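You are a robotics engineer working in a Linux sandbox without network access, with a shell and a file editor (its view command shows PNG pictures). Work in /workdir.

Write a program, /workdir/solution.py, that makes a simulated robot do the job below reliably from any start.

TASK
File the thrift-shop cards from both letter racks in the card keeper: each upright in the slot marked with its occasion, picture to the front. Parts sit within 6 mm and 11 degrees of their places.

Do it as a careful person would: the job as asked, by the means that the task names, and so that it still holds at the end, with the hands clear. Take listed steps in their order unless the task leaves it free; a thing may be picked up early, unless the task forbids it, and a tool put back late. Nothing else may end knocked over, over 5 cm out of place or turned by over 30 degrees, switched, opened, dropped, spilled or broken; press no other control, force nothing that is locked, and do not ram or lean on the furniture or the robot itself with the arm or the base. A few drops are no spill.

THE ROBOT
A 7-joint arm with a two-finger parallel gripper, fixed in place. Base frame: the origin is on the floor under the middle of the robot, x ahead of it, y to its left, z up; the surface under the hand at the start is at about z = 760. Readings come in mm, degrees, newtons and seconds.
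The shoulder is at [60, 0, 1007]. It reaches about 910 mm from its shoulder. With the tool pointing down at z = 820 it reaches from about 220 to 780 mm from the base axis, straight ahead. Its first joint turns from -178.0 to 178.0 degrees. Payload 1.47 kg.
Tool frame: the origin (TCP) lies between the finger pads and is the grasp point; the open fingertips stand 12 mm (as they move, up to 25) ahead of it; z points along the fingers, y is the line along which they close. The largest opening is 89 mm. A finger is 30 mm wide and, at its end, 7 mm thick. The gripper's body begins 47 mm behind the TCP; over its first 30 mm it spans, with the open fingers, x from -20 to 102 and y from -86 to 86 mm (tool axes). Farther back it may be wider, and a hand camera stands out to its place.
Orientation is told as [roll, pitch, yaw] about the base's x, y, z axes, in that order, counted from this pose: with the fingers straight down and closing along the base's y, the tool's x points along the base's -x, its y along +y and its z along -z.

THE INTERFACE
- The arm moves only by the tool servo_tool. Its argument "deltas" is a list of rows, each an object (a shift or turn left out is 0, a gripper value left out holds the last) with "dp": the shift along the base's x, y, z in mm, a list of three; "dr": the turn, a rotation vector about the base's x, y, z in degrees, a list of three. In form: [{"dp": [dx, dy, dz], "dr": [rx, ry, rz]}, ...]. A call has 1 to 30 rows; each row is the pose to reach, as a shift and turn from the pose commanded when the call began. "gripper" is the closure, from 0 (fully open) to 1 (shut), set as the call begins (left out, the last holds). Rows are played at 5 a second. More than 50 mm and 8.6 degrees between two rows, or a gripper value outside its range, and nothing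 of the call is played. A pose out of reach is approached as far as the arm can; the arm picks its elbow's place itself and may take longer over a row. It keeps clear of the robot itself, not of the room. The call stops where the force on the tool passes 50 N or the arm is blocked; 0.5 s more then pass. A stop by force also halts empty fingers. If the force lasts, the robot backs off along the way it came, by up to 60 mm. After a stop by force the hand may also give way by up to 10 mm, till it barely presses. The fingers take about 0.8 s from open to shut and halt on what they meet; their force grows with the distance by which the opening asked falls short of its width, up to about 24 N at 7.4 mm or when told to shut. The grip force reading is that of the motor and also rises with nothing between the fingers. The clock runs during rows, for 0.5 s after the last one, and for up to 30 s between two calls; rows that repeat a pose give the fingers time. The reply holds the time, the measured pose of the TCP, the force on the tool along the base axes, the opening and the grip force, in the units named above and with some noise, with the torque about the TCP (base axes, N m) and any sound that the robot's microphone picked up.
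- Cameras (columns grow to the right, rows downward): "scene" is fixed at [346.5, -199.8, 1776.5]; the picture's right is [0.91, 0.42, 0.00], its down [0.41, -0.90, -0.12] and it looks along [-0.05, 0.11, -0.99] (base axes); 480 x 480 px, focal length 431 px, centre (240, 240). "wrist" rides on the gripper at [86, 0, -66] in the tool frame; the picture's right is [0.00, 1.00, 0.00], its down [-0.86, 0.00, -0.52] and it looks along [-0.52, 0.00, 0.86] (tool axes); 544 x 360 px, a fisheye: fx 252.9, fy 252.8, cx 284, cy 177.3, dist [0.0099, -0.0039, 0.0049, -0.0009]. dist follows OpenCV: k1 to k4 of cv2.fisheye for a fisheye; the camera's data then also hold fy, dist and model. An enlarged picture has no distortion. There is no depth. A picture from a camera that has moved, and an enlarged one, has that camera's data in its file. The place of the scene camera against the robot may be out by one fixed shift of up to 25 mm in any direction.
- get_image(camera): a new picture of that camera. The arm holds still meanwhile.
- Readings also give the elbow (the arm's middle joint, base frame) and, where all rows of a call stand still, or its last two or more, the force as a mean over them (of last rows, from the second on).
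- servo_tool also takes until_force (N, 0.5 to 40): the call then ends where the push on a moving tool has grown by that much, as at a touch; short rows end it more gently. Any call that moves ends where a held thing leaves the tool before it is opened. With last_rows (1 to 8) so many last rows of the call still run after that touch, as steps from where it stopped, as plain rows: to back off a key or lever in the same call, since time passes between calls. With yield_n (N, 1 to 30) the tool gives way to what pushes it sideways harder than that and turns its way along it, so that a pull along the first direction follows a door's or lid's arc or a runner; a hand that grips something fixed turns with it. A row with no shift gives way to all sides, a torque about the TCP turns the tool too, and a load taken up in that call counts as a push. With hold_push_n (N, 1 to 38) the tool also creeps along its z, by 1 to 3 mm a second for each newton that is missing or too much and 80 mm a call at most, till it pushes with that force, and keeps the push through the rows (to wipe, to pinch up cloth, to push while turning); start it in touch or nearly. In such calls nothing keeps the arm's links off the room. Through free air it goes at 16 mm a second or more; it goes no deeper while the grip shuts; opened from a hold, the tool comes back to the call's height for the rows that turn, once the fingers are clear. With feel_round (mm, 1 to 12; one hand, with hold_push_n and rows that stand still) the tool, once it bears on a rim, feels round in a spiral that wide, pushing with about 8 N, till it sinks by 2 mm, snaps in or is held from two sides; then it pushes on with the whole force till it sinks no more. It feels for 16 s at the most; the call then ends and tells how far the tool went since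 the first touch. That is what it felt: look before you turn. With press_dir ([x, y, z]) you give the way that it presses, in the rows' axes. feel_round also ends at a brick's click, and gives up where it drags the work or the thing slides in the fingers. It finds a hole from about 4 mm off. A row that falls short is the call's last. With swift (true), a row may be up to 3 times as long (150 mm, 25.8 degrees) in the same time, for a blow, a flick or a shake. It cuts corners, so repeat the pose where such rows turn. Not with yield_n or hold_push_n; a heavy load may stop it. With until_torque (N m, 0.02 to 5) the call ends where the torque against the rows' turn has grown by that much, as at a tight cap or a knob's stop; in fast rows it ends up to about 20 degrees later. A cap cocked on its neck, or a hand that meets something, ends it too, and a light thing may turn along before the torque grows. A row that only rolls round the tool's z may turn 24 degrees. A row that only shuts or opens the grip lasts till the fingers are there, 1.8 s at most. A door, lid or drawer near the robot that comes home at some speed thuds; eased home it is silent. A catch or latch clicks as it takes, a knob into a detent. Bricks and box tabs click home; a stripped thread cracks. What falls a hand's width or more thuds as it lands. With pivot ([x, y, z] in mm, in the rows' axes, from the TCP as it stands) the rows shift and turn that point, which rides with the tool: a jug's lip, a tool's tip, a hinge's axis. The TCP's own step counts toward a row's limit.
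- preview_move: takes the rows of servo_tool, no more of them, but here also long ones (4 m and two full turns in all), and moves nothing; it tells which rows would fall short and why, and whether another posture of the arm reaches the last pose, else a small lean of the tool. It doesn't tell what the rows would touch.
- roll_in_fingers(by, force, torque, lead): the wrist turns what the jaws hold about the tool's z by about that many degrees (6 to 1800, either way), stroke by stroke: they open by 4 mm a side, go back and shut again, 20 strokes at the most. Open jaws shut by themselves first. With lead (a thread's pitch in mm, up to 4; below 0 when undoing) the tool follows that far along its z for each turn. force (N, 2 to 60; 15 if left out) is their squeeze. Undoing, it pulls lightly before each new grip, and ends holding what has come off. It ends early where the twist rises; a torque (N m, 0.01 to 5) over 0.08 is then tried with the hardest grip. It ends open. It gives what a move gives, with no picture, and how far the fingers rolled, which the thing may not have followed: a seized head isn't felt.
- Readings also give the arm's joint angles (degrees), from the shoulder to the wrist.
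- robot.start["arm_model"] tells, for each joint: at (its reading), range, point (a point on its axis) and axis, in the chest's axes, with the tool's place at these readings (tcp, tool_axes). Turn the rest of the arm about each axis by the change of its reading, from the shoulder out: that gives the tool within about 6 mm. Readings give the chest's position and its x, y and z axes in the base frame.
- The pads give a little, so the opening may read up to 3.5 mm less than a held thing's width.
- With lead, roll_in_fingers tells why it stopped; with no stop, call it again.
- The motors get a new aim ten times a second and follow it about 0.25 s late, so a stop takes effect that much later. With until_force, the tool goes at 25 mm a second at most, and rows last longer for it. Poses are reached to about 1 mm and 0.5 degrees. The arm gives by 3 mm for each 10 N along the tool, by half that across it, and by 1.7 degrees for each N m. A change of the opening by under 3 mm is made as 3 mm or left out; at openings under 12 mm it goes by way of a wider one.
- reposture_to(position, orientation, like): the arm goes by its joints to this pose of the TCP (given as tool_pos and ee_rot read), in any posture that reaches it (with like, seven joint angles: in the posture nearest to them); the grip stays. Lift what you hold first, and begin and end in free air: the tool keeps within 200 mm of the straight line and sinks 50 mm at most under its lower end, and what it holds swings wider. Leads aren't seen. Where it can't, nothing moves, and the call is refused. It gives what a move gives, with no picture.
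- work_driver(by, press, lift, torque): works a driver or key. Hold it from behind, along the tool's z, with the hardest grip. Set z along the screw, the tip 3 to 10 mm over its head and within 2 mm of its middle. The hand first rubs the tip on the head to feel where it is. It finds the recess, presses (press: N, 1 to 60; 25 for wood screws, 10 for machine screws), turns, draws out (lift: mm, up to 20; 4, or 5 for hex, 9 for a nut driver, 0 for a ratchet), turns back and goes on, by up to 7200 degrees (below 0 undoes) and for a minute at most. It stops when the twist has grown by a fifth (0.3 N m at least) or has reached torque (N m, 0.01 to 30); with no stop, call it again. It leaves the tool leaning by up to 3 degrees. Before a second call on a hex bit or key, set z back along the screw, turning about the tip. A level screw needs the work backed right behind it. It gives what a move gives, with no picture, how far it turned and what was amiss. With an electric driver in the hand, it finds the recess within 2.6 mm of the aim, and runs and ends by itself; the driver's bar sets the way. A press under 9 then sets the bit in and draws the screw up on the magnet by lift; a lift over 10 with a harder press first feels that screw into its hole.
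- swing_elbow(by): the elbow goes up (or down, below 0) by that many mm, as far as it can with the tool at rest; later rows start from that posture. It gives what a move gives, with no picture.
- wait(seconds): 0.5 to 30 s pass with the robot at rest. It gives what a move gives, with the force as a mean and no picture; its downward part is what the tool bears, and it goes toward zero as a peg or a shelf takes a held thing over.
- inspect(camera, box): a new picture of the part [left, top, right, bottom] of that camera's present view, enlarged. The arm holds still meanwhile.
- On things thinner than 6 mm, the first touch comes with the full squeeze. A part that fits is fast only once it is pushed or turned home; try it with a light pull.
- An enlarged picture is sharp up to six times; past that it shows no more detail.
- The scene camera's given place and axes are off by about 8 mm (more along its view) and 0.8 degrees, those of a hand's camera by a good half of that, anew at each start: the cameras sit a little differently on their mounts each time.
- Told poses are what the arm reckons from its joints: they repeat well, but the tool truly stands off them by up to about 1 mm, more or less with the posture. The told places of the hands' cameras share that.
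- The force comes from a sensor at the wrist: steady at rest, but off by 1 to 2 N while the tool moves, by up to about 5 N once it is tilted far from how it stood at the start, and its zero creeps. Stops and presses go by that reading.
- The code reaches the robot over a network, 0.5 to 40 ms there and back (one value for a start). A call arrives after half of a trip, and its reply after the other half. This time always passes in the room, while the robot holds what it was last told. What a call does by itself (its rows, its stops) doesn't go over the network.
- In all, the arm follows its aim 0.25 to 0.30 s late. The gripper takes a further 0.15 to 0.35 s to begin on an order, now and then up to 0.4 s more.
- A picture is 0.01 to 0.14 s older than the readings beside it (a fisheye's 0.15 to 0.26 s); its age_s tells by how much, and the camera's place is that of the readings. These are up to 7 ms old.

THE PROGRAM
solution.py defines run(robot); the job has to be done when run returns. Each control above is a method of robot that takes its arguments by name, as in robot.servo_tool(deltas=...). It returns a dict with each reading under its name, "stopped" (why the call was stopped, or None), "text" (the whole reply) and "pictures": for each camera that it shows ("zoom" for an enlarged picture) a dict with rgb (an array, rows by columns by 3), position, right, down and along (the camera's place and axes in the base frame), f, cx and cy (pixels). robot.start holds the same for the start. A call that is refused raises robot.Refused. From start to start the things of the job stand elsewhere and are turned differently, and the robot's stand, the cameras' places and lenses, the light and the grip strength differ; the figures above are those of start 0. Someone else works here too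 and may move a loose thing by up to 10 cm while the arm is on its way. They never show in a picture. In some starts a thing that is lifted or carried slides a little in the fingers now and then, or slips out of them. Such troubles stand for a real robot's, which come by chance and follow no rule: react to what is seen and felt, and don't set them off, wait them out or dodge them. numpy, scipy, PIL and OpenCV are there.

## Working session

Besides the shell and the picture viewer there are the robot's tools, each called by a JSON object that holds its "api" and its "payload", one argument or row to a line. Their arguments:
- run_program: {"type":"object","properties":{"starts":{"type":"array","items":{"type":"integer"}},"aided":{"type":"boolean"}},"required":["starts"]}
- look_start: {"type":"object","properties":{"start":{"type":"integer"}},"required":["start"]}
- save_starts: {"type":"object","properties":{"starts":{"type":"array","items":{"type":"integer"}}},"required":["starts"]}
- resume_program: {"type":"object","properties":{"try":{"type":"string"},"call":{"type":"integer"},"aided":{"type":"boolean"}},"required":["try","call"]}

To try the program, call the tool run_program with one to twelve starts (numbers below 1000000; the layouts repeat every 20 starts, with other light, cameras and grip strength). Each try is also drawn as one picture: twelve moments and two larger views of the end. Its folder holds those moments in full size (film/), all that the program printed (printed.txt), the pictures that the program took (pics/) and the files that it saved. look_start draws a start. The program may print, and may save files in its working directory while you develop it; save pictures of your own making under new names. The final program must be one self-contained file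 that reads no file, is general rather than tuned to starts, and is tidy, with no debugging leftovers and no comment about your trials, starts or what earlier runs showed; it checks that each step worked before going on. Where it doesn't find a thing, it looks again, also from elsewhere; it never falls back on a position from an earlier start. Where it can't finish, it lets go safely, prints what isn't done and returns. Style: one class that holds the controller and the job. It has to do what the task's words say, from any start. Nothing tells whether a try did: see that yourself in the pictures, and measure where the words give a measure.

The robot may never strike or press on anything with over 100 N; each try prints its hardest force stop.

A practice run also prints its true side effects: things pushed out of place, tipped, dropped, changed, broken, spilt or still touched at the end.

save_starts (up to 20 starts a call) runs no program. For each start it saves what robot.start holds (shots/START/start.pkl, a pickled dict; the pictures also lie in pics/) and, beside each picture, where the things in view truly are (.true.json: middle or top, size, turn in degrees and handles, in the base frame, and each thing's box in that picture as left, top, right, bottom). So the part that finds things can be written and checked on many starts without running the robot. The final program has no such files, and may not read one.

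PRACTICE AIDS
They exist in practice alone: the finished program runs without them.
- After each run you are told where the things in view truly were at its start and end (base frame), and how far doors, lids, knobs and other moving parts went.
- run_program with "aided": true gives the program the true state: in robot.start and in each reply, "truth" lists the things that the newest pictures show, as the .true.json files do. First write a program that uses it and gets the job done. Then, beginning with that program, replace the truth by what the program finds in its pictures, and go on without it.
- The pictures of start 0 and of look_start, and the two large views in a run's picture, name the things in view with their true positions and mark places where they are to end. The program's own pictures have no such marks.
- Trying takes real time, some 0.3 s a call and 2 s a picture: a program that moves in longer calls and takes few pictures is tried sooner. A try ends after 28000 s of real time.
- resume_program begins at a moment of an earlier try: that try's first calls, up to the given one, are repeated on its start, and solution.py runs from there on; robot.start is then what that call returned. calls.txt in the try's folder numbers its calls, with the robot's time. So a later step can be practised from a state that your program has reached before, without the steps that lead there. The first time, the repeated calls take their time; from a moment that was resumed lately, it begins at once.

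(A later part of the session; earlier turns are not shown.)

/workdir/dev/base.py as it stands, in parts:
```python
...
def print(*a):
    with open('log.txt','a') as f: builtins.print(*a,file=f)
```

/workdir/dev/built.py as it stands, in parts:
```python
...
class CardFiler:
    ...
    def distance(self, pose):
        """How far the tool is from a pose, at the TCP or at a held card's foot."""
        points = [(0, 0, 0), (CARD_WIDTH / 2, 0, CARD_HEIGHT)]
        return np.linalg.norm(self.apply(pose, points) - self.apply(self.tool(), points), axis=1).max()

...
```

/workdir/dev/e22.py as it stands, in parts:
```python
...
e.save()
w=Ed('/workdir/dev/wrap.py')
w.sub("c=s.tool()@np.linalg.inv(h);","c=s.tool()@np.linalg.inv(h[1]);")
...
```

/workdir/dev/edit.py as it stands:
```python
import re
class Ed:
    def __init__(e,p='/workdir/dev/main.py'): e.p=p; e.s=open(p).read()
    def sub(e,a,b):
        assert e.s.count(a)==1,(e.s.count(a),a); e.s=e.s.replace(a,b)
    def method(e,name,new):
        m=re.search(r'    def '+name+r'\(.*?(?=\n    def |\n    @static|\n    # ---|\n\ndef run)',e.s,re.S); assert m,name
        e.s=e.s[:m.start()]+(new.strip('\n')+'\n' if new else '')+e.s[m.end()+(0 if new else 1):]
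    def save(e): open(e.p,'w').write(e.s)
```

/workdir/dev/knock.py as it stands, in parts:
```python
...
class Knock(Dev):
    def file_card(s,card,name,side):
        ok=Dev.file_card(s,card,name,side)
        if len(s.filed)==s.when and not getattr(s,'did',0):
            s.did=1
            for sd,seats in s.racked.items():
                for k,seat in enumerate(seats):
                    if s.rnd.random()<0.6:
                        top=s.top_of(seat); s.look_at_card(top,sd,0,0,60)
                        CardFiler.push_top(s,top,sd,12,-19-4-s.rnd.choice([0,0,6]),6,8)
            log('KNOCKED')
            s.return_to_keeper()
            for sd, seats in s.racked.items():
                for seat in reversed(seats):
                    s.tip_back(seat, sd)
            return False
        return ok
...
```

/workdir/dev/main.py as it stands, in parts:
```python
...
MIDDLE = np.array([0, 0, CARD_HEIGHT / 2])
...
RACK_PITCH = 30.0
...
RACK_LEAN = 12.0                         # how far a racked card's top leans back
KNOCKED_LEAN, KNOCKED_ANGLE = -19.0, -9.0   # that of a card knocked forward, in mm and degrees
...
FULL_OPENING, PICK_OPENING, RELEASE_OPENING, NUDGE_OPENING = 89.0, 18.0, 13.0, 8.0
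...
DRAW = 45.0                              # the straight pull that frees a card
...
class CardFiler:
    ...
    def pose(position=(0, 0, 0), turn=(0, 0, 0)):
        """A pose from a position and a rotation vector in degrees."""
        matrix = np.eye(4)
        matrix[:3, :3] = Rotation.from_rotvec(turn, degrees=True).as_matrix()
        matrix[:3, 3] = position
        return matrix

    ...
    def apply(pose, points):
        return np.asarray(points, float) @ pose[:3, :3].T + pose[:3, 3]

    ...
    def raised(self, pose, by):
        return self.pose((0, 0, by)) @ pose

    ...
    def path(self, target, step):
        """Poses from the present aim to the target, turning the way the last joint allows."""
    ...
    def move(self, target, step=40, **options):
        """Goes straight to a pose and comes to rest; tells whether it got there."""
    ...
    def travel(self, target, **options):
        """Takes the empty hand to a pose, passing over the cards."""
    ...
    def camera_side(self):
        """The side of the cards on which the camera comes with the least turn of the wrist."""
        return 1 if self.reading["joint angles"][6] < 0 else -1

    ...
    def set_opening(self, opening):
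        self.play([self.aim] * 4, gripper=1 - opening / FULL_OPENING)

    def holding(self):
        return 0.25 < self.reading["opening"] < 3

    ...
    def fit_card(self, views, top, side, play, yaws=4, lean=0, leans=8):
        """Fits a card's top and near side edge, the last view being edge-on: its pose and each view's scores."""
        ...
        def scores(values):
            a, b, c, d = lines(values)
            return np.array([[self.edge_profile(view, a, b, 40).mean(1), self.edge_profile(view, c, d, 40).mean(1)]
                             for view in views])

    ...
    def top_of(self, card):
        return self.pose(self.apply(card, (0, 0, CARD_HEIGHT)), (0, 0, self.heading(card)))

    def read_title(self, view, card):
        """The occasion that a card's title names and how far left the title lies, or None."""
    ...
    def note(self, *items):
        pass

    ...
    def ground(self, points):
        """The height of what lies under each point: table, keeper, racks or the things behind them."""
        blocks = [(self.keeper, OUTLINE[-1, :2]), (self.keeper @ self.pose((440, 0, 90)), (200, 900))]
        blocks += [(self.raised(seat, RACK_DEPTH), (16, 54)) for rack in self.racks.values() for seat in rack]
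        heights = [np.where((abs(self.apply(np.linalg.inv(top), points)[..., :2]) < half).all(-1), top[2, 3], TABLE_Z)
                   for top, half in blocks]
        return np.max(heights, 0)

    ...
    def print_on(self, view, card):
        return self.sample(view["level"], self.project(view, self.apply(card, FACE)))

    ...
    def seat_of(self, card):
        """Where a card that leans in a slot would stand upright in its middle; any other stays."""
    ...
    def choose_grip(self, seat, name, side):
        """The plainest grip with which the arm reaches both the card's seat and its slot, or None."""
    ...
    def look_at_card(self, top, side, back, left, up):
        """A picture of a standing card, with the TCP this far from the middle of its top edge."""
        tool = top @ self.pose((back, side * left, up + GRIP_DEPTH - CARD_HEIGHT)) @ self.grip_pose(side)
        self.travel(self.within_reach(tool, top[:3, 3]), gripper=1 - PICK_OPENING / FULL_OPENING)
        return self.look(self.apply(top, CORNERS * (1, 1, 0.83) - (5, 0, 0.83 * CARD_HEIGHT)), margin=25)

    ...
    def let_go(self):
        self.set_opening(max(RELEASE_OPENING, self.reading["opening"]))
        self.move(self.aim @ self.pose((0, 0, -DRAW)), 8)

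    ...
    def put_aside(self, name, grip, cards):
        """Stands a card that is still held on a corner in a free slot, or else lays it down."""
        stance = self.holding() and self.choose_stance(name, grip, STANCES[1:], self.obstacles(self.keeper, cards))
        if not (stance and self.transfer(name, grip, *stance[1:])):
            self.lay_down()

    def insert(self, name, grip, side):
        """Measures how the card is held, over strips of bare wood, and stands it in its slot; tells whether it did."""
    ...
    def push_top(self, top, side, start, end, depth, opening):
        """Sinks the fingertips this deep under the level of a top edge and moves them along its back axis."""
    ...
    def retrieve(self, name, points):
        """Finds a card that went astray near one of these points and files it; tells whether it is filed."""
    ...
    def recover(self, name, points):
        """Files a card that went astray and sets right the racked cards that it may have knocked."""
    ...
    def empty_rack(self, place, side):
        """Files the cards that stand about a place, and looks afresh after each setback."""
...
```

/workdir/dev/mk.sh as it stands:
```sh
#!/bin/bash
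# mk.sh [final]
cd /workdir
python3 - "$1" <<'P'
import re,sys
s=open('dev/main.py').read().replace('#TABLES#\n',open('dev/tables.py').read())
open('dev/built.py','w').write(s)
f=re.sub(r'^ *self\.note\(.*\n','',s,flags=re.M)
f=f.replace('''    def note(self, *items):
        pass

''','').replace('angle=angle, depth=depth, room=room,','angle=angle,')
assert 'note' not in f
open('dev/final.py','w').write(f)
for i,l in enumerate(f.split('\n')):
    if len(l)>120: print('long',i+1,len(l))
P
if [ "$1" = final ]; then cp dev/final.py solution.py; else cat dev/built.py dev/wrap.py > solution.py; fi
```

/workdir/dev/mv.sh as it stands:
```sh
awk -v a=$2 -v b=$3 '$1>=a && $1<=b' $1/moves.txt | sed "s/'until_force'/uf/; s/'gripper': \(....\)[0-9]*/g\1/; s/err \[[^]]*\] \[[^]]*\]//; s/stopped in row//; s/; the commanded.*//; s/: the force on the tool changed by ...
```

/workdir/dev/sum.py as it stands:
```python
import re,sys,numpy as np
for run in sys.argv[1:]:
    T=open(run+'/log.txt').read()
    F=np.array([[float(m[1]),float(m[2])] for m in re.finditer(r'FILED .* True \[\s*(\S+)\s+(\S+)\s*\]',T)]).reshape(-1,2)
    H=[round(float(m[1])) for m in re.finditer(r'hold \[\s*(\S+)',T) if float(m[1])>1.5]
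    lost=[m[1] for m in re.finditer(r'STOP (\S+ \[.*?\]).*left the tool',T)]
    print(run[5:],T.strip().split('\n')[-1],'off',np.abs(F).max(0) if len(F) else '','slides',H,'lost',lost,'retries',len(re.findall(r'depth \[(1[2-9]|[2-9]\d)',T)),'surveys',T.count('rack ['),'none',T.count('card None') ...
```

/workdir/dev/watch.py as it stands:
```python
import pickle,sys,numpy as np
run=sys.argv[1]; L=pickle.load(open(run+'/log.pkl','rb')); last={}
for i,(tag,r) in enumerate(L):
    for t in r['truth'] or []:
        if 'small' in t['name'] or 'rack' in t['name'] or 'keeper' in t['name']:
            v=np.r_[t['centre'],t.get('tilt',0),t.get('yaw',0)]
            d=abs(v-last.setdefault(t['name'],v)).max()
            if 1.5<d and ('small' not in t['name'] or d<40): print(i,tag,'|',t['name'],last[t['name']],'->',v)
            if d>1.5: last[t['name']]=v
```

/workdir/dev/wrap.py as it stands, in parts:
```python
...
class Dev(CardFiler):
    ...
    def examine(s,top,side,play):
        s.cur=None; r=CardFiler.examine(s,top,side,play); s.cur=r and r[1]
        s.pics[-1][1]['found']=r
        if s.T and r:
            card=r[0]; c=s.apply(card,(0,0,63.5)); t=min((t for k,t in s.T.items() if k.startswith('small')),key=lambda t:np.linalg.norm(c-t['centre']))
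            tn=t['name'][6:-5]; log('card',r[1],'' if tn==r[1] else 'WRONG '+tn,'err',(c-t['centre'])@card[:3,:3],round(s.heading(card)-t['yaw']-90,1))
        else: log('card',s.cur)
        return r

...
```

```bash
cd /workdir; grep -n -B4 -A1 -E "FILED .* False" runs/024_start101/log.txt runs/024_start104/log.txt | cut -c1-190; echo; tail -60 runs/024_start107/log.txt | grep -E "fit|title" | cut -c1-150
```

```text
runs/024_start101/log.txt-146-    depth [1.3]
runs/024_start101/log.txt-147-    fit [ 3.3 16.6  0.2 -4.2] [0.66 0.66 0.63 0.82]
runs/024_start101/log.txt-148-    title wedding [ 0.29  0.26 -4.25]
runs/024_start101/log.txt-149-card None
runs/024_start101/log.txt:150:  FILED easter False
runs/024_start101/log.txt-151-find_fallen easter 574.5 [408.12 -93.35 929.29]
--
runs/024_start101/log.txt-158-  FALLEN easter [-73.36 -52.33  39.84]
runs/024_start101/log.txt-159-    fit [ 2.8 16.6  0.2 -4.2] [0.31 0.66 0.64 0.78]
runs/024_start101/log.txt-160-    title wedding [ 0.3   0.26 -4.  ]
runs/024_start101/log.txt-161-card None
runs/024_start101/log.txt:162:  FILED easter False
runs/024_start101/log.txt-163-RETRIEVE easter False 613.9
--
runs/024_start101/log.txt-235-  FILED valentine True
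runs/024_start101/log.txt-236-    fit [ 2.5 16.2 -0.  -3.4] [0.67 0.32 0.5  0.81]
runs/024_start101/log.txt-237-    title get-well [ 0.3   0.29 -5.  ]
runs/024_start101/log.txt-238-card None
runs/024_start101/log.txt:239:  FILED good luck False
runs/024_start101/log.txt-240-find_fallen good luck 829.0 [494.96 -92.45 768.06]
--
runs/024_start101/log.txt-250-RETRIEVE good luck False 885.0
runs/024_start101/log.txt-251-    fit [ 3.7 11.4 -0.  -2.4] [0.68 0.36 0.59 0.57]
runs/024_start101/log.txt-252-    title new baby [  0.45   0.3  -10.  ]
runs/024_start101/log.txt-253-card None
runs/024_start101/log.txt:254:  FILED new home False
runs/024_start101/log.txt-255-find_fallen new home 897.1 [524.71 -92.48 768.06]

    title valentine [ 0.9   0.43 -0.5 ]
    fit [ 3.1  0.2 -0.   2. ] [0.73 0.74 0.65 0.5 ]
    title christmas [0.84 0.44 0.  ]
    fit [ 4.2  0.2 -0.   1.8] [0.21 0.53 0.63 0.74]
    title birthday [ 0.84  0.4  -0.25]
    fit [ 3.6  0.2 -0.   1.4] [0.17 0.45 0.63 0.69]
    title thank-you [0.93 0.47 0.  ]
    fit [ 0.6  1.4 -0.2  0. ] [0.67 0.43 0.78 0.89]
    title get-well [ 0.89  0.38 -0.5 ]
    fit [ 3.9  0.6 -0.   1.4] [0.71 0.6  0.6  0.82]
    title wedding [0.83 0.43 0.  ]
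    fit [ 4.8 -0.2 -0.2  2. ] [0.55 0.54 0.55 0.8 ]
    title new baby [0.92 0.69 0.25]
    fit [3.3 0.2 0.2 1.4] [0.1  0.45 0.74 0.56]
    title easter [ 0.87  0.37 -0.25]
    fit [ 3.5 -0.2 -0.   1.4] [0.89 0.82 0.88 0.87]
    title halloween [0.9  0.36 0.25]
    fit [ 2.9 -0.6 -0.2  1.2] [0.23 0.79 0.86 0.87]
    title valentine [ 0.89  0.44 -1.  ]
    fit [ 3.1 -0.2 -0.   1.2] [0.79 0.65 0.84 0.82]
    title good luck [ 0.92  0.45 -0.5 ]
    fit [ 4.6  0.2 -0.2  2. ] [0.73 0.71 0.85 0.84]
    title new home [0.92 0.68 0.25]
```

```bash
cd /workdir; python3 - <<'P'
import re,glob,numpy as np
# opening right after shutting on a card, per run
for f in sorted(glob.glob('runs/02[1-4]*/moves.txt')+glob.glob('runs/010*/moves.txt')):
    o=[]
    for l in open(f):
        if "'gripper': 1.0" in l:
            m=re.search(r'\] (\d+\.\d+) \[',l[l.index('err'):]); 
            if m: o.append(float(m[1]))
    print(f[5:-10],o)
P
```

```text
010_start21 [0.8, 0.8, 0.8, 0.8, 0.8, 0.8, 0.8, 0.8, 0.8, 0.8, 0.8]
010_start24 [0.9, 0.9, 0.9, 0.9, 0.9, 0.9, 0.9, 0.9, 0.9, 0.9, 0.9]
010_start25 [0.9, 0.9, 0.9, 0.9, 0.9, 0.9, 0.9, 0.9, 0.9, 0.9, 0.9]
010_start27 [0.8, 0.8, 0.8, 0.8, 0.8, 0.8, 0.8, 0.8, 0.8, 0.8, 0.8]
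010_start29 [0.8, 0.8, 0.8, 0.8, 0.8, 0.8, 0.8, 0.8, 0.8, 0.8, 0.8, 0.8, 0.8]
010_start31 [0.8, 0.8, 0.8, 0.8, 0.8, 0.8, 0.8, 0.8, 0.8, 0.8, 0.8, 0.8]
010_start32 [0.8, 0.8, 0.8, 0.8, 0.8, 0.8, 0.8, 0.8, 0.8, 0.8, 0.8]
010_start33 [0.8, 0.8, 0.8, 0.8, 0.8, 0.8, 0.8, 0.8, 0.8, 0.8, 0.8]
010_start35 [0.8, 0.8, 0.8, 0.8, 0.8, 0.8, 0.8, 0.8, 0.8, 0.8, 0.8]
010_start37 [0.7, 0.7, 0.7, 0.7, 0.7, 0.7, 0.7, 0.7, 0.7, 0.7, 0.7]
010_start38 [0.8, 0.8, 0.8, 0.8, 0.8, 0.8, 0.8, 0.8, 0.8, 0.8, 0.8]
010_start39 [0.8, 0.8, 0.8, 0.8, 0.8, 0.8, 0.8, 0.8, 0.8, 0.8, 0.8]
021_start24 [0.9, 0.9, 0.9, 0.9, 0.9, 0.9, 0.9, 0.9, 0.9, 0.9, 0.9, 0.9]
021_start29 [0.8, 0.8, 0.0, 12.5, 0.8, 0.8, 0.8, 8.8, 8.8, 8.8, 8.8, 6.1, 6.4, 0.8, 0.8, 0.8, 0.8, 0.8, 0.8]
021_start3 [0.8, 0.8, 0.8, 0.8, 0.8, 0.8, 0.8, 0.8, 0.8, 0.8, 0.8]
021_start35 [0.8, 0.8, 0.8, 0.8, 0.8, 0.8, 0.8, 0.8, 0.8, 0.8, 0.8]
021_start43 [0.7, 0.7, 0.7, 0.7, 0.7, 0.7, 0.7, 0.7, 0.7, 0.7, 1.3, 0.7]
021_start54 [0.8, 0.8, 0.8, 0.8, 0.8, 0.8, 0.8, 0.8, 0.8, 0.8, 0.8, 0.8, 0.8]
021_start6 [0.8, 0.8, 0.8, 0.8, 0.8, 0.8, 0.8, 0.8, 0.8, 0.8, 0.8]
021_start8 [0.8, 0.8, 0.8, 0.8, 0.8, 0.8, 0.8, 0.8, 0.8, 0.8, 0.8]
022_start55 [0.9, 0.0, 0.0, 0.0, 0.0, 0.0, 0.9, 0.9, 0.9, 0.9, 0.9, 0.9, 0.9]
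022_start62 [0.7, 0.7, 0.7, 0.0, 0.0, 0.0, 0.0, 0.0, 0.0, 0.7, 0.7, 0.7, 0.7, 8.8, 8.8]
022_start69 [0.7, 0.0, 0.0, 0.0, 0.0, 0.0, 0.7, 0.7, 0.7, 0.7, 0.7, 0.7, 0.7, 10.1, 8.8, 8.5, 0.7]
024_start101 [0.8, 0.8, 0.8, 0.8, 0.8, 0.8, 0.8, 0.8, 0.8, 0.8, 0.8]
024_start104 [0.8, 0.8, 0.8, 0.8, 0.8, 0.8, 0.8, 0.8, 0.8, 0.8, 0.8]
024_start107 [0.8, 0.8, 0.8, 0.8, 0.8, 0.8, 0.8, 0.8, 0.8, 0.8, 0.8]
```

```bash
cd /workdir; cat > dev/e23.py <<'E'
import sys; sys.path.insert(0,'dev')
from edit import Ed
e=Ed()
e.sub("def fit_card(self, views, top, side, play, yaws=4, lean=0, leans=8):","def fit_card(self, views, top, side, play):")
e.sub("""        best = np.array([0.0, 0, 0, lean])
        for edge, first_view, spans, steps in ((0, 0, (play, 0, yaws, 0), (0.4, 1, 0.5, 1)),
                                               (0, -1, (1.5, 0, 1, 0), (0.1, 1, 0.2, 1)),
                                               (1, 0, (0, 10 + play / 2, 0, leans), (1, 0.4, 1, 0.2))):
""","""        best = np.zeros(4)
        for edge, first_view, spans, steps in ((0, 0, (play, 0, 4, 0), (0.4, 1, 0.5, 1)),
                                               (0, -1, (1.5, 0, 1, 0), (0.1, 1, 0.2, 1)),
                                               (1, 0, (0, 8, 0, 10), (1, 0.4, 1, 0.2))):
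""")
e.sub('''        """Fits a card's top and near side edge, the last view being edge-on: its pose and each view's scores."""''',
      '''        """Fits a card's top and near side edge, the last view being edge-on: its pose and how plain its top is."""''')
e.sub("        return card, scores(best[None])[..., 0]\n","        return card, scores(best[None])[-1, 0, 0]\n")
e.method('examine','''
    def examine(self, top, side, play):
        """Looks at a standing card from the front and from above: its pose and its occasion, or None for both."""
        views = [self.look_at_card(top, side, -70, -25, 95), self.look_at_card(top, side, 0, 0, 60)]
        card, score = self.fit_card(views, top, side, play)
        title = score > 0.2 and self.read_title(views[0], card)
        if not title:
            return None, None
        name, left = title
        card = card @ self.pose((0, left, 0))
        self.faces.setdefault(name, self.print_on(views[0], card))
        return card, name
''')
e.method('pick','''
    def pick(self, grasp, force):
        """Goes astride a card, pinches it and draws it out; tells whether it is in the hand."""
        astride, pinch = grasp["astride"], grasp["pinch"]
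        self.set_opening(grasp["opening"])
        if (self.move(astride @ self.pose((0, 0, -DRAW)), 10, until_force=4) and self.move(astride, 5, until_force=3)
                and self.move(pinch, 4)):
            unloaded = self.reading["ft_force"][2]
            self.set_opening(0)
            pinched = self.reading["opening"] > 0.25 if grasp["scoop"] else self.holding()
            drawn = pinched and self.move(self.pose(grasp["pull"]) @ pinch, 5, until_force=force)
            if drawn and self.holding() and unloaded - self.reading["ft_force"][2] < 2:
                return True
            if self.holding():
                self.move(pinch, 3, until_force=6)
        self.let_go()
        return False
''')
e.sub('self.pick(grasp["astride"], grasp["pinch"], grasp["opening"], grasp["pull"], 8)','self.pick(grasp, 8)')
e.sub("if self.move(self.raised(start, 20)) and","if self.travel(self.raised(start, 20)) and")
e.method('tip_back','''
    def tip_back(self, side):
        """Combs a rack's cards from the rear, so that any that was knocked forward leans back again."""
        for seat in reversed(self.racked.get(side, [])):
            self.push_top(self.top_of(seat), side, KNOCKED_LEAN - 12, RACK_LEAN - 8, 3.5, 0)
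''')
e.sub("""        self.move(self.raised(self.aim, 25), 8)
        self.disturbed = True
""","""        self.move(self.raised(self.aim, 25), 8)
""")
e.method('check_filed','''
    def check_filed(self, name):
        """Tells whether this occasion's card stands in its slot, and straightens it if it leans."""
        side, slot = self.camera_side(), self.slot(name)
        for attempt in range(3):
            card, title = self.examine(self.top_of(slot), side, 14)
            if title != name:
                self.filed.discard(name)
                return False
            lean = self.apply(np.linalg.inv(slot) @ card, 2 * MIDDLE)[0]
            self.note("lean", lean)
            if abs(lean) < 7.5 or attempt == 2:
                break
            self.push_top(self.top_of(slot), side, lean, -np.sign(lean) * (NUDGE_OPENING / 2 + 3), 6, NUDGE_OPENING)
            self.disturbed = True
        self.filed.add(name)
        return True
''')
e.sub("""        for side, seats in self.racked.items():
            for seat in reversed(seats):
                self.tip_back(seat, side)
""","""        for side in self.racked:
            self.tip_back(side)
""")
e.method('file_card','''
    def file_card(self, card, name, side):
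        """Takes a card from its rack to its slot; tells whether all went as planned."""
        seat = self.seat_of(card)
        grip = self.choose_grip(seat, name, side)
        if grip is None:
            return False
        held = self.pick(dict(astride=self.astride(card, seat, grip), pinch=seat @ grip, opening=PICK_OPENING,
                              scoop=0, pull=(0, 0, DRAW)), 3)
        if not held and self.examine(self.top_of(seat), side, 22)[1] == name:
            self.tip_back(side)
            return False
        self.racked[side] = [other for other in self.racked.get(side, [])
                             if np.linalg.norm(other[:3, 3] - seat[:3, 3]) > RACK_PITCH / 2]
        if held and not self.insert(name, grip, side):
            self.put_aside(name, grip, [self.slot(other) for other in self.filed])
        points = [self.aim[:3, 3], self.keeper[:3, 3], seat[:3, 3]]
        if held and self.check_filed(name):
            return True
        self.recover(name, points)
        return False
''')
e.sub("""                seen = self.examine(top, side, 6)
                if (seen or score > 0.35) and not (seen and self.file_card(*seen, side)):
""","""                card, name = self.examine(top, side, 6)
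                if not (self.file_card(card, name, side) if name else score < 0.35):
""")
e.sub("""                self.empty_rack(*place)
""","""                self.empty_rack(*place)
        for name in self.faces.keys() - self.filed:
            self.retrieve(name, [self.keeper[:3, 3]] + [rack[2][:3, 3] for rack in self.racks.values()])
""")
e.sub("""            if (abs(card[2, 0]) > 0.9 and tip < edge[2] + (2 if grounded else -3) and middle[2] - self.ground(middle) < 10
                    and not any((near < size).all(1).any() for near in swept)
""","""            if (abs(card[2, 0]) > 0.9 and tip < edge[2] + (2 if grounded else -3)
                    and middle[2] - self.ground(middle) < 10 and not any((near < size).all(1).any() for near in swept)
""")
e.save()
E
cp dev/main.py dev/main_v3.py; python3 dev/e23.py
python3 - <<'P'
s=open('/workdir/dev/wrap.py').read()
s=s.replace("s.cur=r and r[1]","s.cur=r[1]").replace("if s.T and r:","if s.T and r[1]:")
open('/workdir/dev/wrap.py','w').write(s)
s=open('/workdir/dev/knock.py').read()
s=s.replace("""            for sd, seats in s.racked.items():
                for seat in reversed(seats):
                    s.tip_back(seat, sd)
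""","""            for sd in s.racked: s.tip_back(sd)
""")
open('/workdir/dev/knock.py','w').write(s)
P
bash dev/mk.sh; cat dev/knock.py >> solution.py; grep -h "fit \[" runs/024*/log.txt runs/021*/log.txt | awk '{gsub(/[\[\]]/," "); print $3}' | sort -n | uniq -c | awk '{printf "%s:%s ",$2,$1}'
```

```text
-10.:1 -9.6:1 -8.4:1 -6.8:2 -6.:1 -5.2:1 -4.8:1 -4.4:1 -4.2:1 -4.:3 -3.6:11 -3.4:1 -3.2:9 -3.:3 -2.8:4 -2.6:1 -2.4:8 -2.2:7 -2.:4 -1.8:6 -1.6:7 -1.4:4 -1.2:22 -1.:13 -0.8:28 -0.6:32 -0.4:47 -0.2:23 0.:54 0.2:25 0.4:23 0.6:20 0.8:25 1.:5 1.2:18 1.4:2 1.6:7 1.8:1 2.:3 2.2:1 2.4:4 2.8:7 3.:2 3.2:6 3.8:1 6.4:1 8.8:1 11.4:1 16.2:1 16.6:2 20.:1 
```

{"api": "run_program", "payload": {
  "starts": [55,62,69],
  "aided": true
}}

```text
start 55: the program ran to its end; ended at 877 s after 537 calls; force stops 0; side effects: none; picture: runs/025_start55/film.png
truly, at the start (base frame, mm): small halloween card middle [303.0, 268.0, 829.0], turned -74.0 degrees; small thank-you card middle [332.0, 276.0, 835.0], turned -74.0 degrees; small new home card middle [361.0, 285.0, 841.0], turned -74.0 degrees; small christmas card middle [390.0, 293.0, 847.0], turned -74.0 degrees; small new baby card middle [419.0, 301.0, 853.0], turned -74.0 degrees; small valentine card middle [447.0, 309.0, 859.0], turned -74.0 degrees; small wedding card middle [365.0, -250.0, 829.0], turned -87.0 degrees; small good luck card middle [395.0, -248.0, 835.0], turned -87.0 degrees; small birthday card middle [425.0, -247.0, 841.0], turned -87.0 degrees; small easter card middle [455.0, -245.0, 847.0], turned -87.0 degrees; small get-well card middle [485.0, -244.0, 853.0], turned -87.0 degrees; short letter rack middle [419.0, -247.0, 786.0], turned -87.0 degrees; journal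 cover middle [582.0, -435.0, 799.0], turned to -0.0 degrees (shut 0.0, open 192.0); brown junk journal middle [588.0, -442.0, 779.0], turned -102.0 degrees
truly, at the end (base frame, mm): small halloween card middle [387.0, -42.0, 831.0], turned -90.0 degrees; small thank-you card middle [417.0, 63.0, 831.0], turned -90.0 degrees; small new home card middle [472.0, -43.0, 831.0], turned -90.0 degrees; small christmas card middle [356.0, 62.0, 831.0], turned -90.0 degrees; small new baby card middle [507.0, 62.0, 831.0], turned -90.0 degrees; small valentine card middle [417.0, -43.0, 831.0], turned -90.0 degrees; small wedding card middle [477.0, 63.0, 831.0], turned -90.0 degrees; small good luck card middle [447.0, -42.0, 831.0], turned -90.0 degrees; small birthday card middle [387.0, 62.0, 831.0], turned -90.0 degrees; small easter card middle [357.0, -42.0, 831.0], turned -90.0 degrees; small get-well card middle [447.0, 63.0, 831.0], turned -90.0 degrees; card keeper middle [430.0, 10.0, 776.0], turned -90.0 degrees; short letter rack middle [419.0, -247.0, 786.0], turned -87.0 degrees; front leaf of the bethlehem card middle [712.0, -139.0, 772.0], turned to -0.0 degrees (shut 0.0, open 180.0); bethlehem card middle [712.0, -139.0, 771.0], turned 1.0 degrees; front leaf of the gold-bordered star card middle [735.0, -82.0, 768.0], turned to -0.0 degrees (shut 0.0, open 180.0)
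truly, parts that move: journal cover turns from 0 (shut) to 192 (open) degrees: -0 at the start, -0 to -0 on the way, -0 at the end; front leaf of the gold-bordered star card turns from 0 (shut) to 180 (open) degrees: -0 at the start, -0 to -0 on the way, -0 at the end; front leaf of the bethlehem card turns from 0 (shut) to 180 (open) degrees: -0 at the start, -0 to -0 on the way, -0 at the end; front leaf of the navy silent night card turns from 0 (shut) to 180 (open) degrees: -0 at the start, -0 to -0 on the way, -0 at the end; front leaf of the blue best-wishes card turns from 0 (shut) to 180 (open) degrees: -0 at the start, -0 to -0 on the way, -0 at the end
All cards are filed.

start 62: the program ran to its end; ended at 824 s after 524 calls; force stops 0; side effects: none; picture: runs/025_start62/film.png
truly, at the start (base frame, mm): small halloween card middle [201.0, 593.0, 829.0], turned -56.0 degrees; small thank-you card middle [226.0, 610.0, 835.0], turned -56.0 degrees; small new home card middle [251.0, 627.0, 841.0], turned -56.0 degrees; small christmas card middle [276.0, 644.0, 847.0], turned -56.0 degrees; small new baby card middle [301.0, 660.0, 853.0], turned -56.0 degrees; small valentine card middle [326.0, 677.0, 859.0], turned -56.0 degrees; small wedding card middle [548.0, 179.0, 829.0], turned -35.0 degrees; small good luck card middle [565.0, 204.0, 835.0], turned -35.0 degrees; small birthday card middle [583.0, 228.0, 841.0], turned -35.0 degrees; small easter card middle [600.0, 253.0, 847.0], turned -35.0 degrees; small get-well card middle [617.0, 277.0, 853.0], turned -35.0 degrees; card keeper middle [438.0, 453.0, 776.0], turned -45.0 degrees; short letter rack middle [579.0, 224.0, 786.0], turned -35.0 degrees
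truly, at the end (base frame, mm): small halloween card middle [441.0, 381.0, 831.0], turned -45.0 degrees; small thank-you card middle [392.0, 478.0, 831.0], turned -45.0 degrees; small new home card middle [509.0, 448.0, 831.0], turned -45.0 degrees; small christmas card middle [349.0, 439.0, 831.0], turned -45.0 degrees; small new baby card middle [456.0, 543.0, 831.0], turned -45.0 degrees; small valentine card middle [466.0, 408.0, 831.0], turned -45.0 degrees; small wedding card middle [434.0, 523.0, 831.0], turned -45.0 degrees; small good luck card middle [489.0, 427.0, 831.0], turned -45.0 degrees; small birthday card middle [371.0, 459.0, 831.0], turned -45.0 degrees; small easter card middle [423.0, 363.0, 831.0], turned -45.0 degrees; small get-well card middle [412.0, 501.0, 831.0], turned -45.0 degrees; card keeper middle [438.0, 453.0, 776.0], turned -45.0 degrees; short letter rack middle [578.0, 219.0, 786.0], turned -33.0 degrees; long letter rack middle [255.0, 629.0, 789.0], turned -57.0 degrees; front leaf of the bethlehem card middle [743.0, 547.0, 772.0], turned to -0.0 degrees (shut 0.0, open 180.0); bethlehem card middle [743.0, 547.0, 771.0], turned 46.0 degrees
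truly, parts that move: front leaf of the bethlehem card turns from 0 (shut) to 180 (open) degrees: -0 at the start, -0 to -0 on the way, -0 at the end; front leaf of the gold-bordered star card turns from 0 (shut) to 180 (open) degrees: -0 at the start, -0 to -0 on the way, -0 at the end; journal cover turns from 0 (shut) to 192 (open) degrees: -0 at the start, -0 to -0 on the way, -0 at the end; front leaf of the blue best-wishes card turns from 0 (shut) to 180 (open) degrees: -0 at the start, -0 to -0 on the way, -0 at the end; third journal page turns from 0 (shut) to 178 (open) degrees: -0 at the start, -0 to -0 on the way, -0 at the end; front leaf of the navy silent night card turns from 0 (shut) to 180 (open) degrees: -0 at the start, -0 to -0 on the way, -0 at the end
All cards are filed.

start 69: the program ran to its end; ended at 1082 s after 747 calls; force stops 0; side effects: none; picture: runs/025_start69/film.png
truly, at the start (base frame, mm): small halloween card middle [368.0, 314.0, 829.0], turned -62.0 degrees; small thank-you card middle [394.0, 328.0, 835.0], turned -62.0 degrees; small new home card middle [421.0, 342.0, 841.0], turned -62.0 degrees; small christmas card middle [447.0, 357.0, 847.0], turned -62.0 degrees; small new baby card middle [474.0, 371.0, 853.0], turned -62.0 degrees; small valentine card middle [500.0, 385.0, 859.0], turned -62.0 degrees; small wedding card middle [363.0, -207.0, 829.0], turned -82.0 degrees; small good luck card middle [393.0, -203.0, 835.0], turned -82.0 degrees; small birthday card middle [423.0, -199.0, 841.0], turned -82.0 degrees; small easter card middle [452.0, -195.0, 847.0], turned -82.0 degrees; small get-well card middle [482.0, -191.0, 853.0], turned -82.0 degrees; long letter rack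 middle [429.0, 347.0, 789.0], turned -62.0 degrees; card keeper middle [480.0, 60.0, 776.0], turned -90.0 degrees; white coffee mug middle [772.0, 245.0, 820.0], turned -83.0 degrees; clear plastic bag middle [701.0, 516.0, 762.0]; red coaster middle [775.0, 264.0, 762.0], turned -90.0 degrees
truly, at the end (base frame, mm): small halloween card middle [438.0, 7.0, 831.0], turned -90.0 degrees; small thank-you card middle [466.0, 112.0, 831.0], turned -90.0 degrees; small new home card middle [527.0, 8.0, 831.0], turned -90.0 degrees; small christmas card middle [407.0, 112.0, 831.0], turned -90.0 degrees; small new baby card middle [557.0, 113.0, 831.0], turned -90.0 degrees; small valentine card middle [462.0, 5.0, 831.0], turned -90.0 degrees; small wedding card middle [521.0, 112.0, 831.0], turned -90.0 degrees; small good luck card middle [497.0, 7.0, 831.0], turned -90.0 degrees; small birthday card middle [437.0, 111.0, 831.0], turned -90.0 degrees; small easter card middle [407.0, 8.0, 831.0], turned -90.0 degrees; small get-well card middle [498.0, 113.0, 831.0], turned -90.0 degrees; card keeper middle [480.0, 60.0, 776.0], turned -90.0 degrees; short letter rack middle [414.0, -200.0, 786.0], turned -82.0 degrees; front leaf of the bethlehem card middle [762.0, -89.0, 772.0], turned to -0.0 degrees (shut 0.0, open 180.0); bethlehem card middle [762.0, -89.0, 771.0], turned 1.0 degrees; front leaf of the gold-bordered star card middle [785.0, -32.0, 768.0], turned to -0.0 degrees (shut 0.0, open 180.0)
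truly, parts that move: front leaf of the gold-bordered star card turns from 0 (shut) to 180 (open) degrees: -0 at the start, -0 to -0 on the way, -0 at the end; front leaf of the bethlehem card turns from 0 (shut) to 180 (open) degrees: -0 at the start, -0 to -0 on the way, -0 at the end; front leaf of the navy silent night card turns from 0 (shut) to 180 (open) degrees: -0 at the start, -0 to -0 on the way, -0 at the end; journal cover turns from 0 (shut) to 192 (open) degrees: -0 at the start, -0 to -0 on the way, -0 at the end; front leaf of the blue best-wishes card turns from 0 (shut) to 180 (open) degrees: -0 at the start, -0 to -0 on the way, -0 at the end; third journal page turns from 0 (shut) to 178 (open) degrees: -0 at the start, -0 to -0 on the way, -0 at the end
All cards are filed.
```

```bash
cd /workdir; python3 dev/sum.py runs/025*; for r in runs/025*; do echo == $r; grep -E "STRAIGHTEN|LOOSE|PICK|RETRIEVE|FALLEN|STOP|card None|FILED .* False|KNOCKED|plan" $r/log.txt | cut -c1-170; done
```

```text
025_start55 done 11 877.2 off [3.  0.5] slides [5, 9, 5, 2, 6] lost [] retries 0 surveys 4 none 0 blocked 0  grips  
025_start62 done 11 824.1 off [3.79 2.3 ] slides [2] lost [] retries 0 surveys 4 none 0 blocked 0  grips {'22 8', '22 15'} 
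025_start69 done 11 1081.9 off [4.  2.5] slides [5] lost [] retries 0 surveys 4 none 0 blocked 0  grips  
== runs/025_start55
  STOP 110.3 [301.3, 267.2, 916.0] {'until_force': 3} stopped in row 22: the force on the tool changed by as much as was asked; the commanded po
KNOCKED
LOOSE
LOOSE
  STRAIGHTEN 670.9
== runs/025_start62
LOOSE
  STRAIGHTEN 127.2
  STOP 206.2 [176.7, 578.5, 909.4] {'until_force': 3} stopped in row 20: the force on the tool changed by as much as was asked; the commanded po
  STOP 233.3 [304.6, 660.0, 940.1] {'until_force': 3} stopped in row 16: the force on the tool changed by as much as was asked; the commanded po
KNOCKED
  STRAIGHTEN 539.1
LOOSE
LOOSE
  STOP 772.1 [478.3, 389.7, 886.9] {'until_force': 2.5} stopped in row 17: the force on the tool changed by as much as was asked; the commanded po
== runs/025_start69
LOOSE
  STOP 98.7 [345.6, 301.9, 909.5] {'until_force': 3} stopped in row 19: the force on the tool changed by as much as was asked; the commanded po
KNOCKED
LOOSE
  STRAIGHTEN 517.7
LOOSE
  STOP 670.5 [524.1, 7.3, 896.4] {'until_force': 2.5} stopped in row 16: the force on the tool changed by as much as was asked; the commanded po
LOOSE
  STRAIGHTEN 771.3
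LOOSE
  STRAIGHTEN 845.9
  STRAIGHTEN 868.3
  STRAIGHTEN 909.5
  STRAIGHTEN 919.6
  STRAIGHTEN 970.0
  STRAIGHTEN 980.2
  STRAIGHTEN 1031.8
  STRAIGHTEN 1043.2
```

```bash
cd /workdir; grep -n -A9 -B3 "STRAIGHTEN 9[01]" runs/025_start69/log.txt | cut -c1-150 | head -50; python3 dev/watch.py runs/025_start69 | tail -22 | cut -c1-170; bash dev/mv.sh runs/025_start69 909 930 | cut -c1-220
```

```text
281-    title wedding [0.82 0.45 0.5 ]
282-card wedding  err [-1.23  0.47  0.84] 0.6
283-    lean [-8.2]
284:  STRAIGHTEN 909.5
285-    fit [-8.3  0.   0.5 -3.6] [0.59 0.57 0.55 0.67]
286-    title wedding [0.79 0.44 0.25]
287-card wedding  err [-1.55  0.22  0.84] 0.6
288-    lean [-8.3]
289:  STRAIGHTEN 919.6
290-    fit [-8.   0.4  0.5 -4. ] [0.14 0.61 0.52 0.62]
291-    title wedding [0.83 0.44 0.5 ]
292-card wedding  err [0.19 0.86 0.76] 0.6
293-    lean [-8.]
294-  FILED wedding True [-4.  -0.5] 4 [768.0, 895.0] bias None
295-    fit [ 3.2  0.4 -0.4  1.2] [0.32 0.58 0.57 0.8 ]
296-    title new baby [0.92 0.68 0.25]
297-card new baby  err [-0.43 -0.37  0.62] -0.3
298-    lean [3.2]
23 look_at_card wedding | small christmas card [444. 355. 847.   6. -62.] -> [432. 348. 847.   9. -62.]
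24 look_at_card wedding | small new baby card [471. 369. 853.   6. -62.] -> [458. 362. 853.   9. -62.]
25 look_at_card wedding | small good luck card [ 393. -203.  835.    6.  -82.] -> [ 372. -206.  835.    9.  -82.]
25 look_at_card wedding | small birthday card [ 423. -199.  841.    6.  -82.] -> [ 416. -200.  841.    6.  -82.]
25 look_at_card wedding | small easter card [ 452. -195.  847.    6.  -82.] -> [ 446. -196.  847.    6.  -82.]
25 look_at_card wedding | small get-well card [ 482. -191.  853.    6.  -82.] -> [ 475. -191.  853.    6.  -82.]
25 look_at_card wedding | short letter rack [ 417. -200.  786.    0.  -82.] -> [ 410. -201.  786.    0.  -82.]
29 survey wedding | small halloween card [355. 307. 829.   6. -62.] -> [365. 312. 829.   6. -62.]
29 survey wedding | small thank-you card [379. 320. 835.   9. -62.] -> [392. 327. 835.   6. -62.]
29 survey wedding | small new home card [405. 334. 841.   9. -62.] -> [418. 341. 841.   6. -62.]
29 survey wedding | small christmas card [432. 348. 847.   9. -62.] -> [444. 355. 847.   6. -62.]
29 survey wedding | small new baby card [458. 362. 853.   9. -62.] -> [471. 369. 853.   6. -62.]
29 survey wedding | small good luck card [ 372. -206.  835.    9.  -82.] -> [ 390. -204.  835.    6.  -82.]
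29 survey wedding | small birthday card [ 416. -200.  841.    6.  -82.] -> [ 420. -199.  841.    6.  -82.]
29 survey wedding | small easter card [ 446. -196.  847.    6.  -82.] -> [ 449. -195.  847.    6.  -82.]
29 survey wedding | small get-well card [ 475. -191.  853.    6.  -82.] -> [ 479. -191.  853.    6.  -82.]
29 survey wedding | short letter rack [ 410. -201.  786.    0.  -82.] -> [ 414. -200.  786.    0.  -82.]
60 look_at_card None | small get-well card [491. 113. 831.   4. -90.] -> [497. 113. 831.   2. -90.]
100 look_at_card None | small new baby card [551. 113. 831.   4. -90.] -> [557. 113. 831.   1. -90.]
107 look_at_card None | small halloween card [438.   7. 831.   3. -90.] -> [431.   7. 831.   3. -90.]
127 look_at_card None | small halloween card [431.   7. 831.   3. -90.] -> [438.   7. 831.   3. -90.]
127 look_at_card None | small wedding card [523. 112. 831.   2. -89.] -> [522. 112. 831.   4. -90.]
909.5 5 {g0.79} [524.9, 111.3, 954.7] [0.1, 0.0, 90.2]  [-0.8, 0.6, 0.6] 18.0 [70.8, 4.4, -58.7, 116.2, 4.3, 61.6, 99.9] 447 None
911.5 4 {g0.91} [524.6, 111.8, 954.6] [0.1, 0.0, 90.3]  [-0.8, 0.8, 0.5] 7.9 [70.9, 4.4, -58.6, 116.3, 4.3, 61.6, 100.0] 447 None
912.7 3 {} [516.4, 112.0, 931.4] [0.1, 0.0, 90.3]  [-0.8, 0.5, 0.6] 7.9 [70.8, 4.2, -58.0, 120.4, 4.2, 57.6, 100.3] 430 None
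914.5 7 {uf: 2} [516.0, 111.9, 912.0] [0.1, 0.0, 90.3]  [-0.5, 0.9, 1.5] 7.9 [73.6, 7.3, -61.4, 122.1, 7.9, 54.8, 97.6] 422  7
916.3 6 {} [515.9, 111.7, 936.5] [0.1, 0.0, 90.3]  [-0.5, 0.7, 0.1] 7.9 [74.6, 3.8, -61.8, 120.0, 3.9, 58.3, 100.5] 432 None
917.9 5 {g0.79} [454.9, 136.9, 990.4] [0.1, 0.0, 90.3]  [-0.5, 0.7, 0.7] 18.0 [74.4, -17.4, -50.2, 124.1, -14.3, 68.0, 120.8] 412 None
919.6 5 {g0.79} [524.7, 111.7, 954.9] [0.1, 0.0, 90.3]  [-1.0, 0.7, 0.5] 18.0 [73.5, 4.8, -61.4, 116.2, 4.8, 61.7, 99.6] 447 None
921.6 4 {g0.91} [524.6, 111.7, 954.9] [0.1, 0.0, 90.1]  [-1.2, 0.7, 0.6] 7.6 [73.5, 4.8, -61.4, 116.2, 4.8, 61.7, 99.8] 447 None
922.8 3 {} [516.0, 112.2, 931.6] [0.1, 0.0, 90.1]  [-1.0, 0.5, 0.3] 7.6 [73.5, 4.3, -60.8, 120.4, 4.5, 57.6, 100.3] 430 None
924.8 7 {uf: 2} [515.8, 112.1, 912.1] [0.1, 0.0, 90.1]  [-0.7, 0.5, 1.6] 7.6 [75.8, 7.9, -63.7, 122.0, 8.6, 54.9, 97.2] 422  7
926.5 6 {} [515.7, 111.8, 937.4] [0.1, 0.0, 90.1]  [-1.2, 0.7, 0.0] 7.6 [77.1, 3.9, -64.3, 120.0, 4.2, 58.5, 100.5] 432 None
928.1 5 {g0.79} [454.7, 136.4, 989.8] [0.1, 0.0, 90.1]  [-1.0, 1.2, 0.6] 17.6 [76.4, -18.1, -51.8, 124.1, -15.2, 68.1, 121.6] 412 None
929.8 5 {g0.79} [525.0, 111.3, 955.2] [0.1, 0.0, 90.1]  [-0.8, 1.3, 0.7] 17.6 [76.1, 5.4, -64.3, 116.1, 5.5, 61.8, 99.2] 447 None
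```

```bash
cd /workdir; python3 - <<'E'
import sys; sys.path.insert(0,'dev')
from edit import Ed
e=Ed()
e.sub("""        if self.travel(self.raised(start, 20)) and self.move(start, 4, until_force=2):
            self.move(end, 2, until_force=3)
""","""        if self.travel(self.raised(start, 20)):
            self.move(start, 4, until_force=2)
        if self.distance(start) < 2:
            self.move(end, 2, until_force=3)
""")
e.save()
E
bash dev/mk.sh
```

```text
(no output)
```

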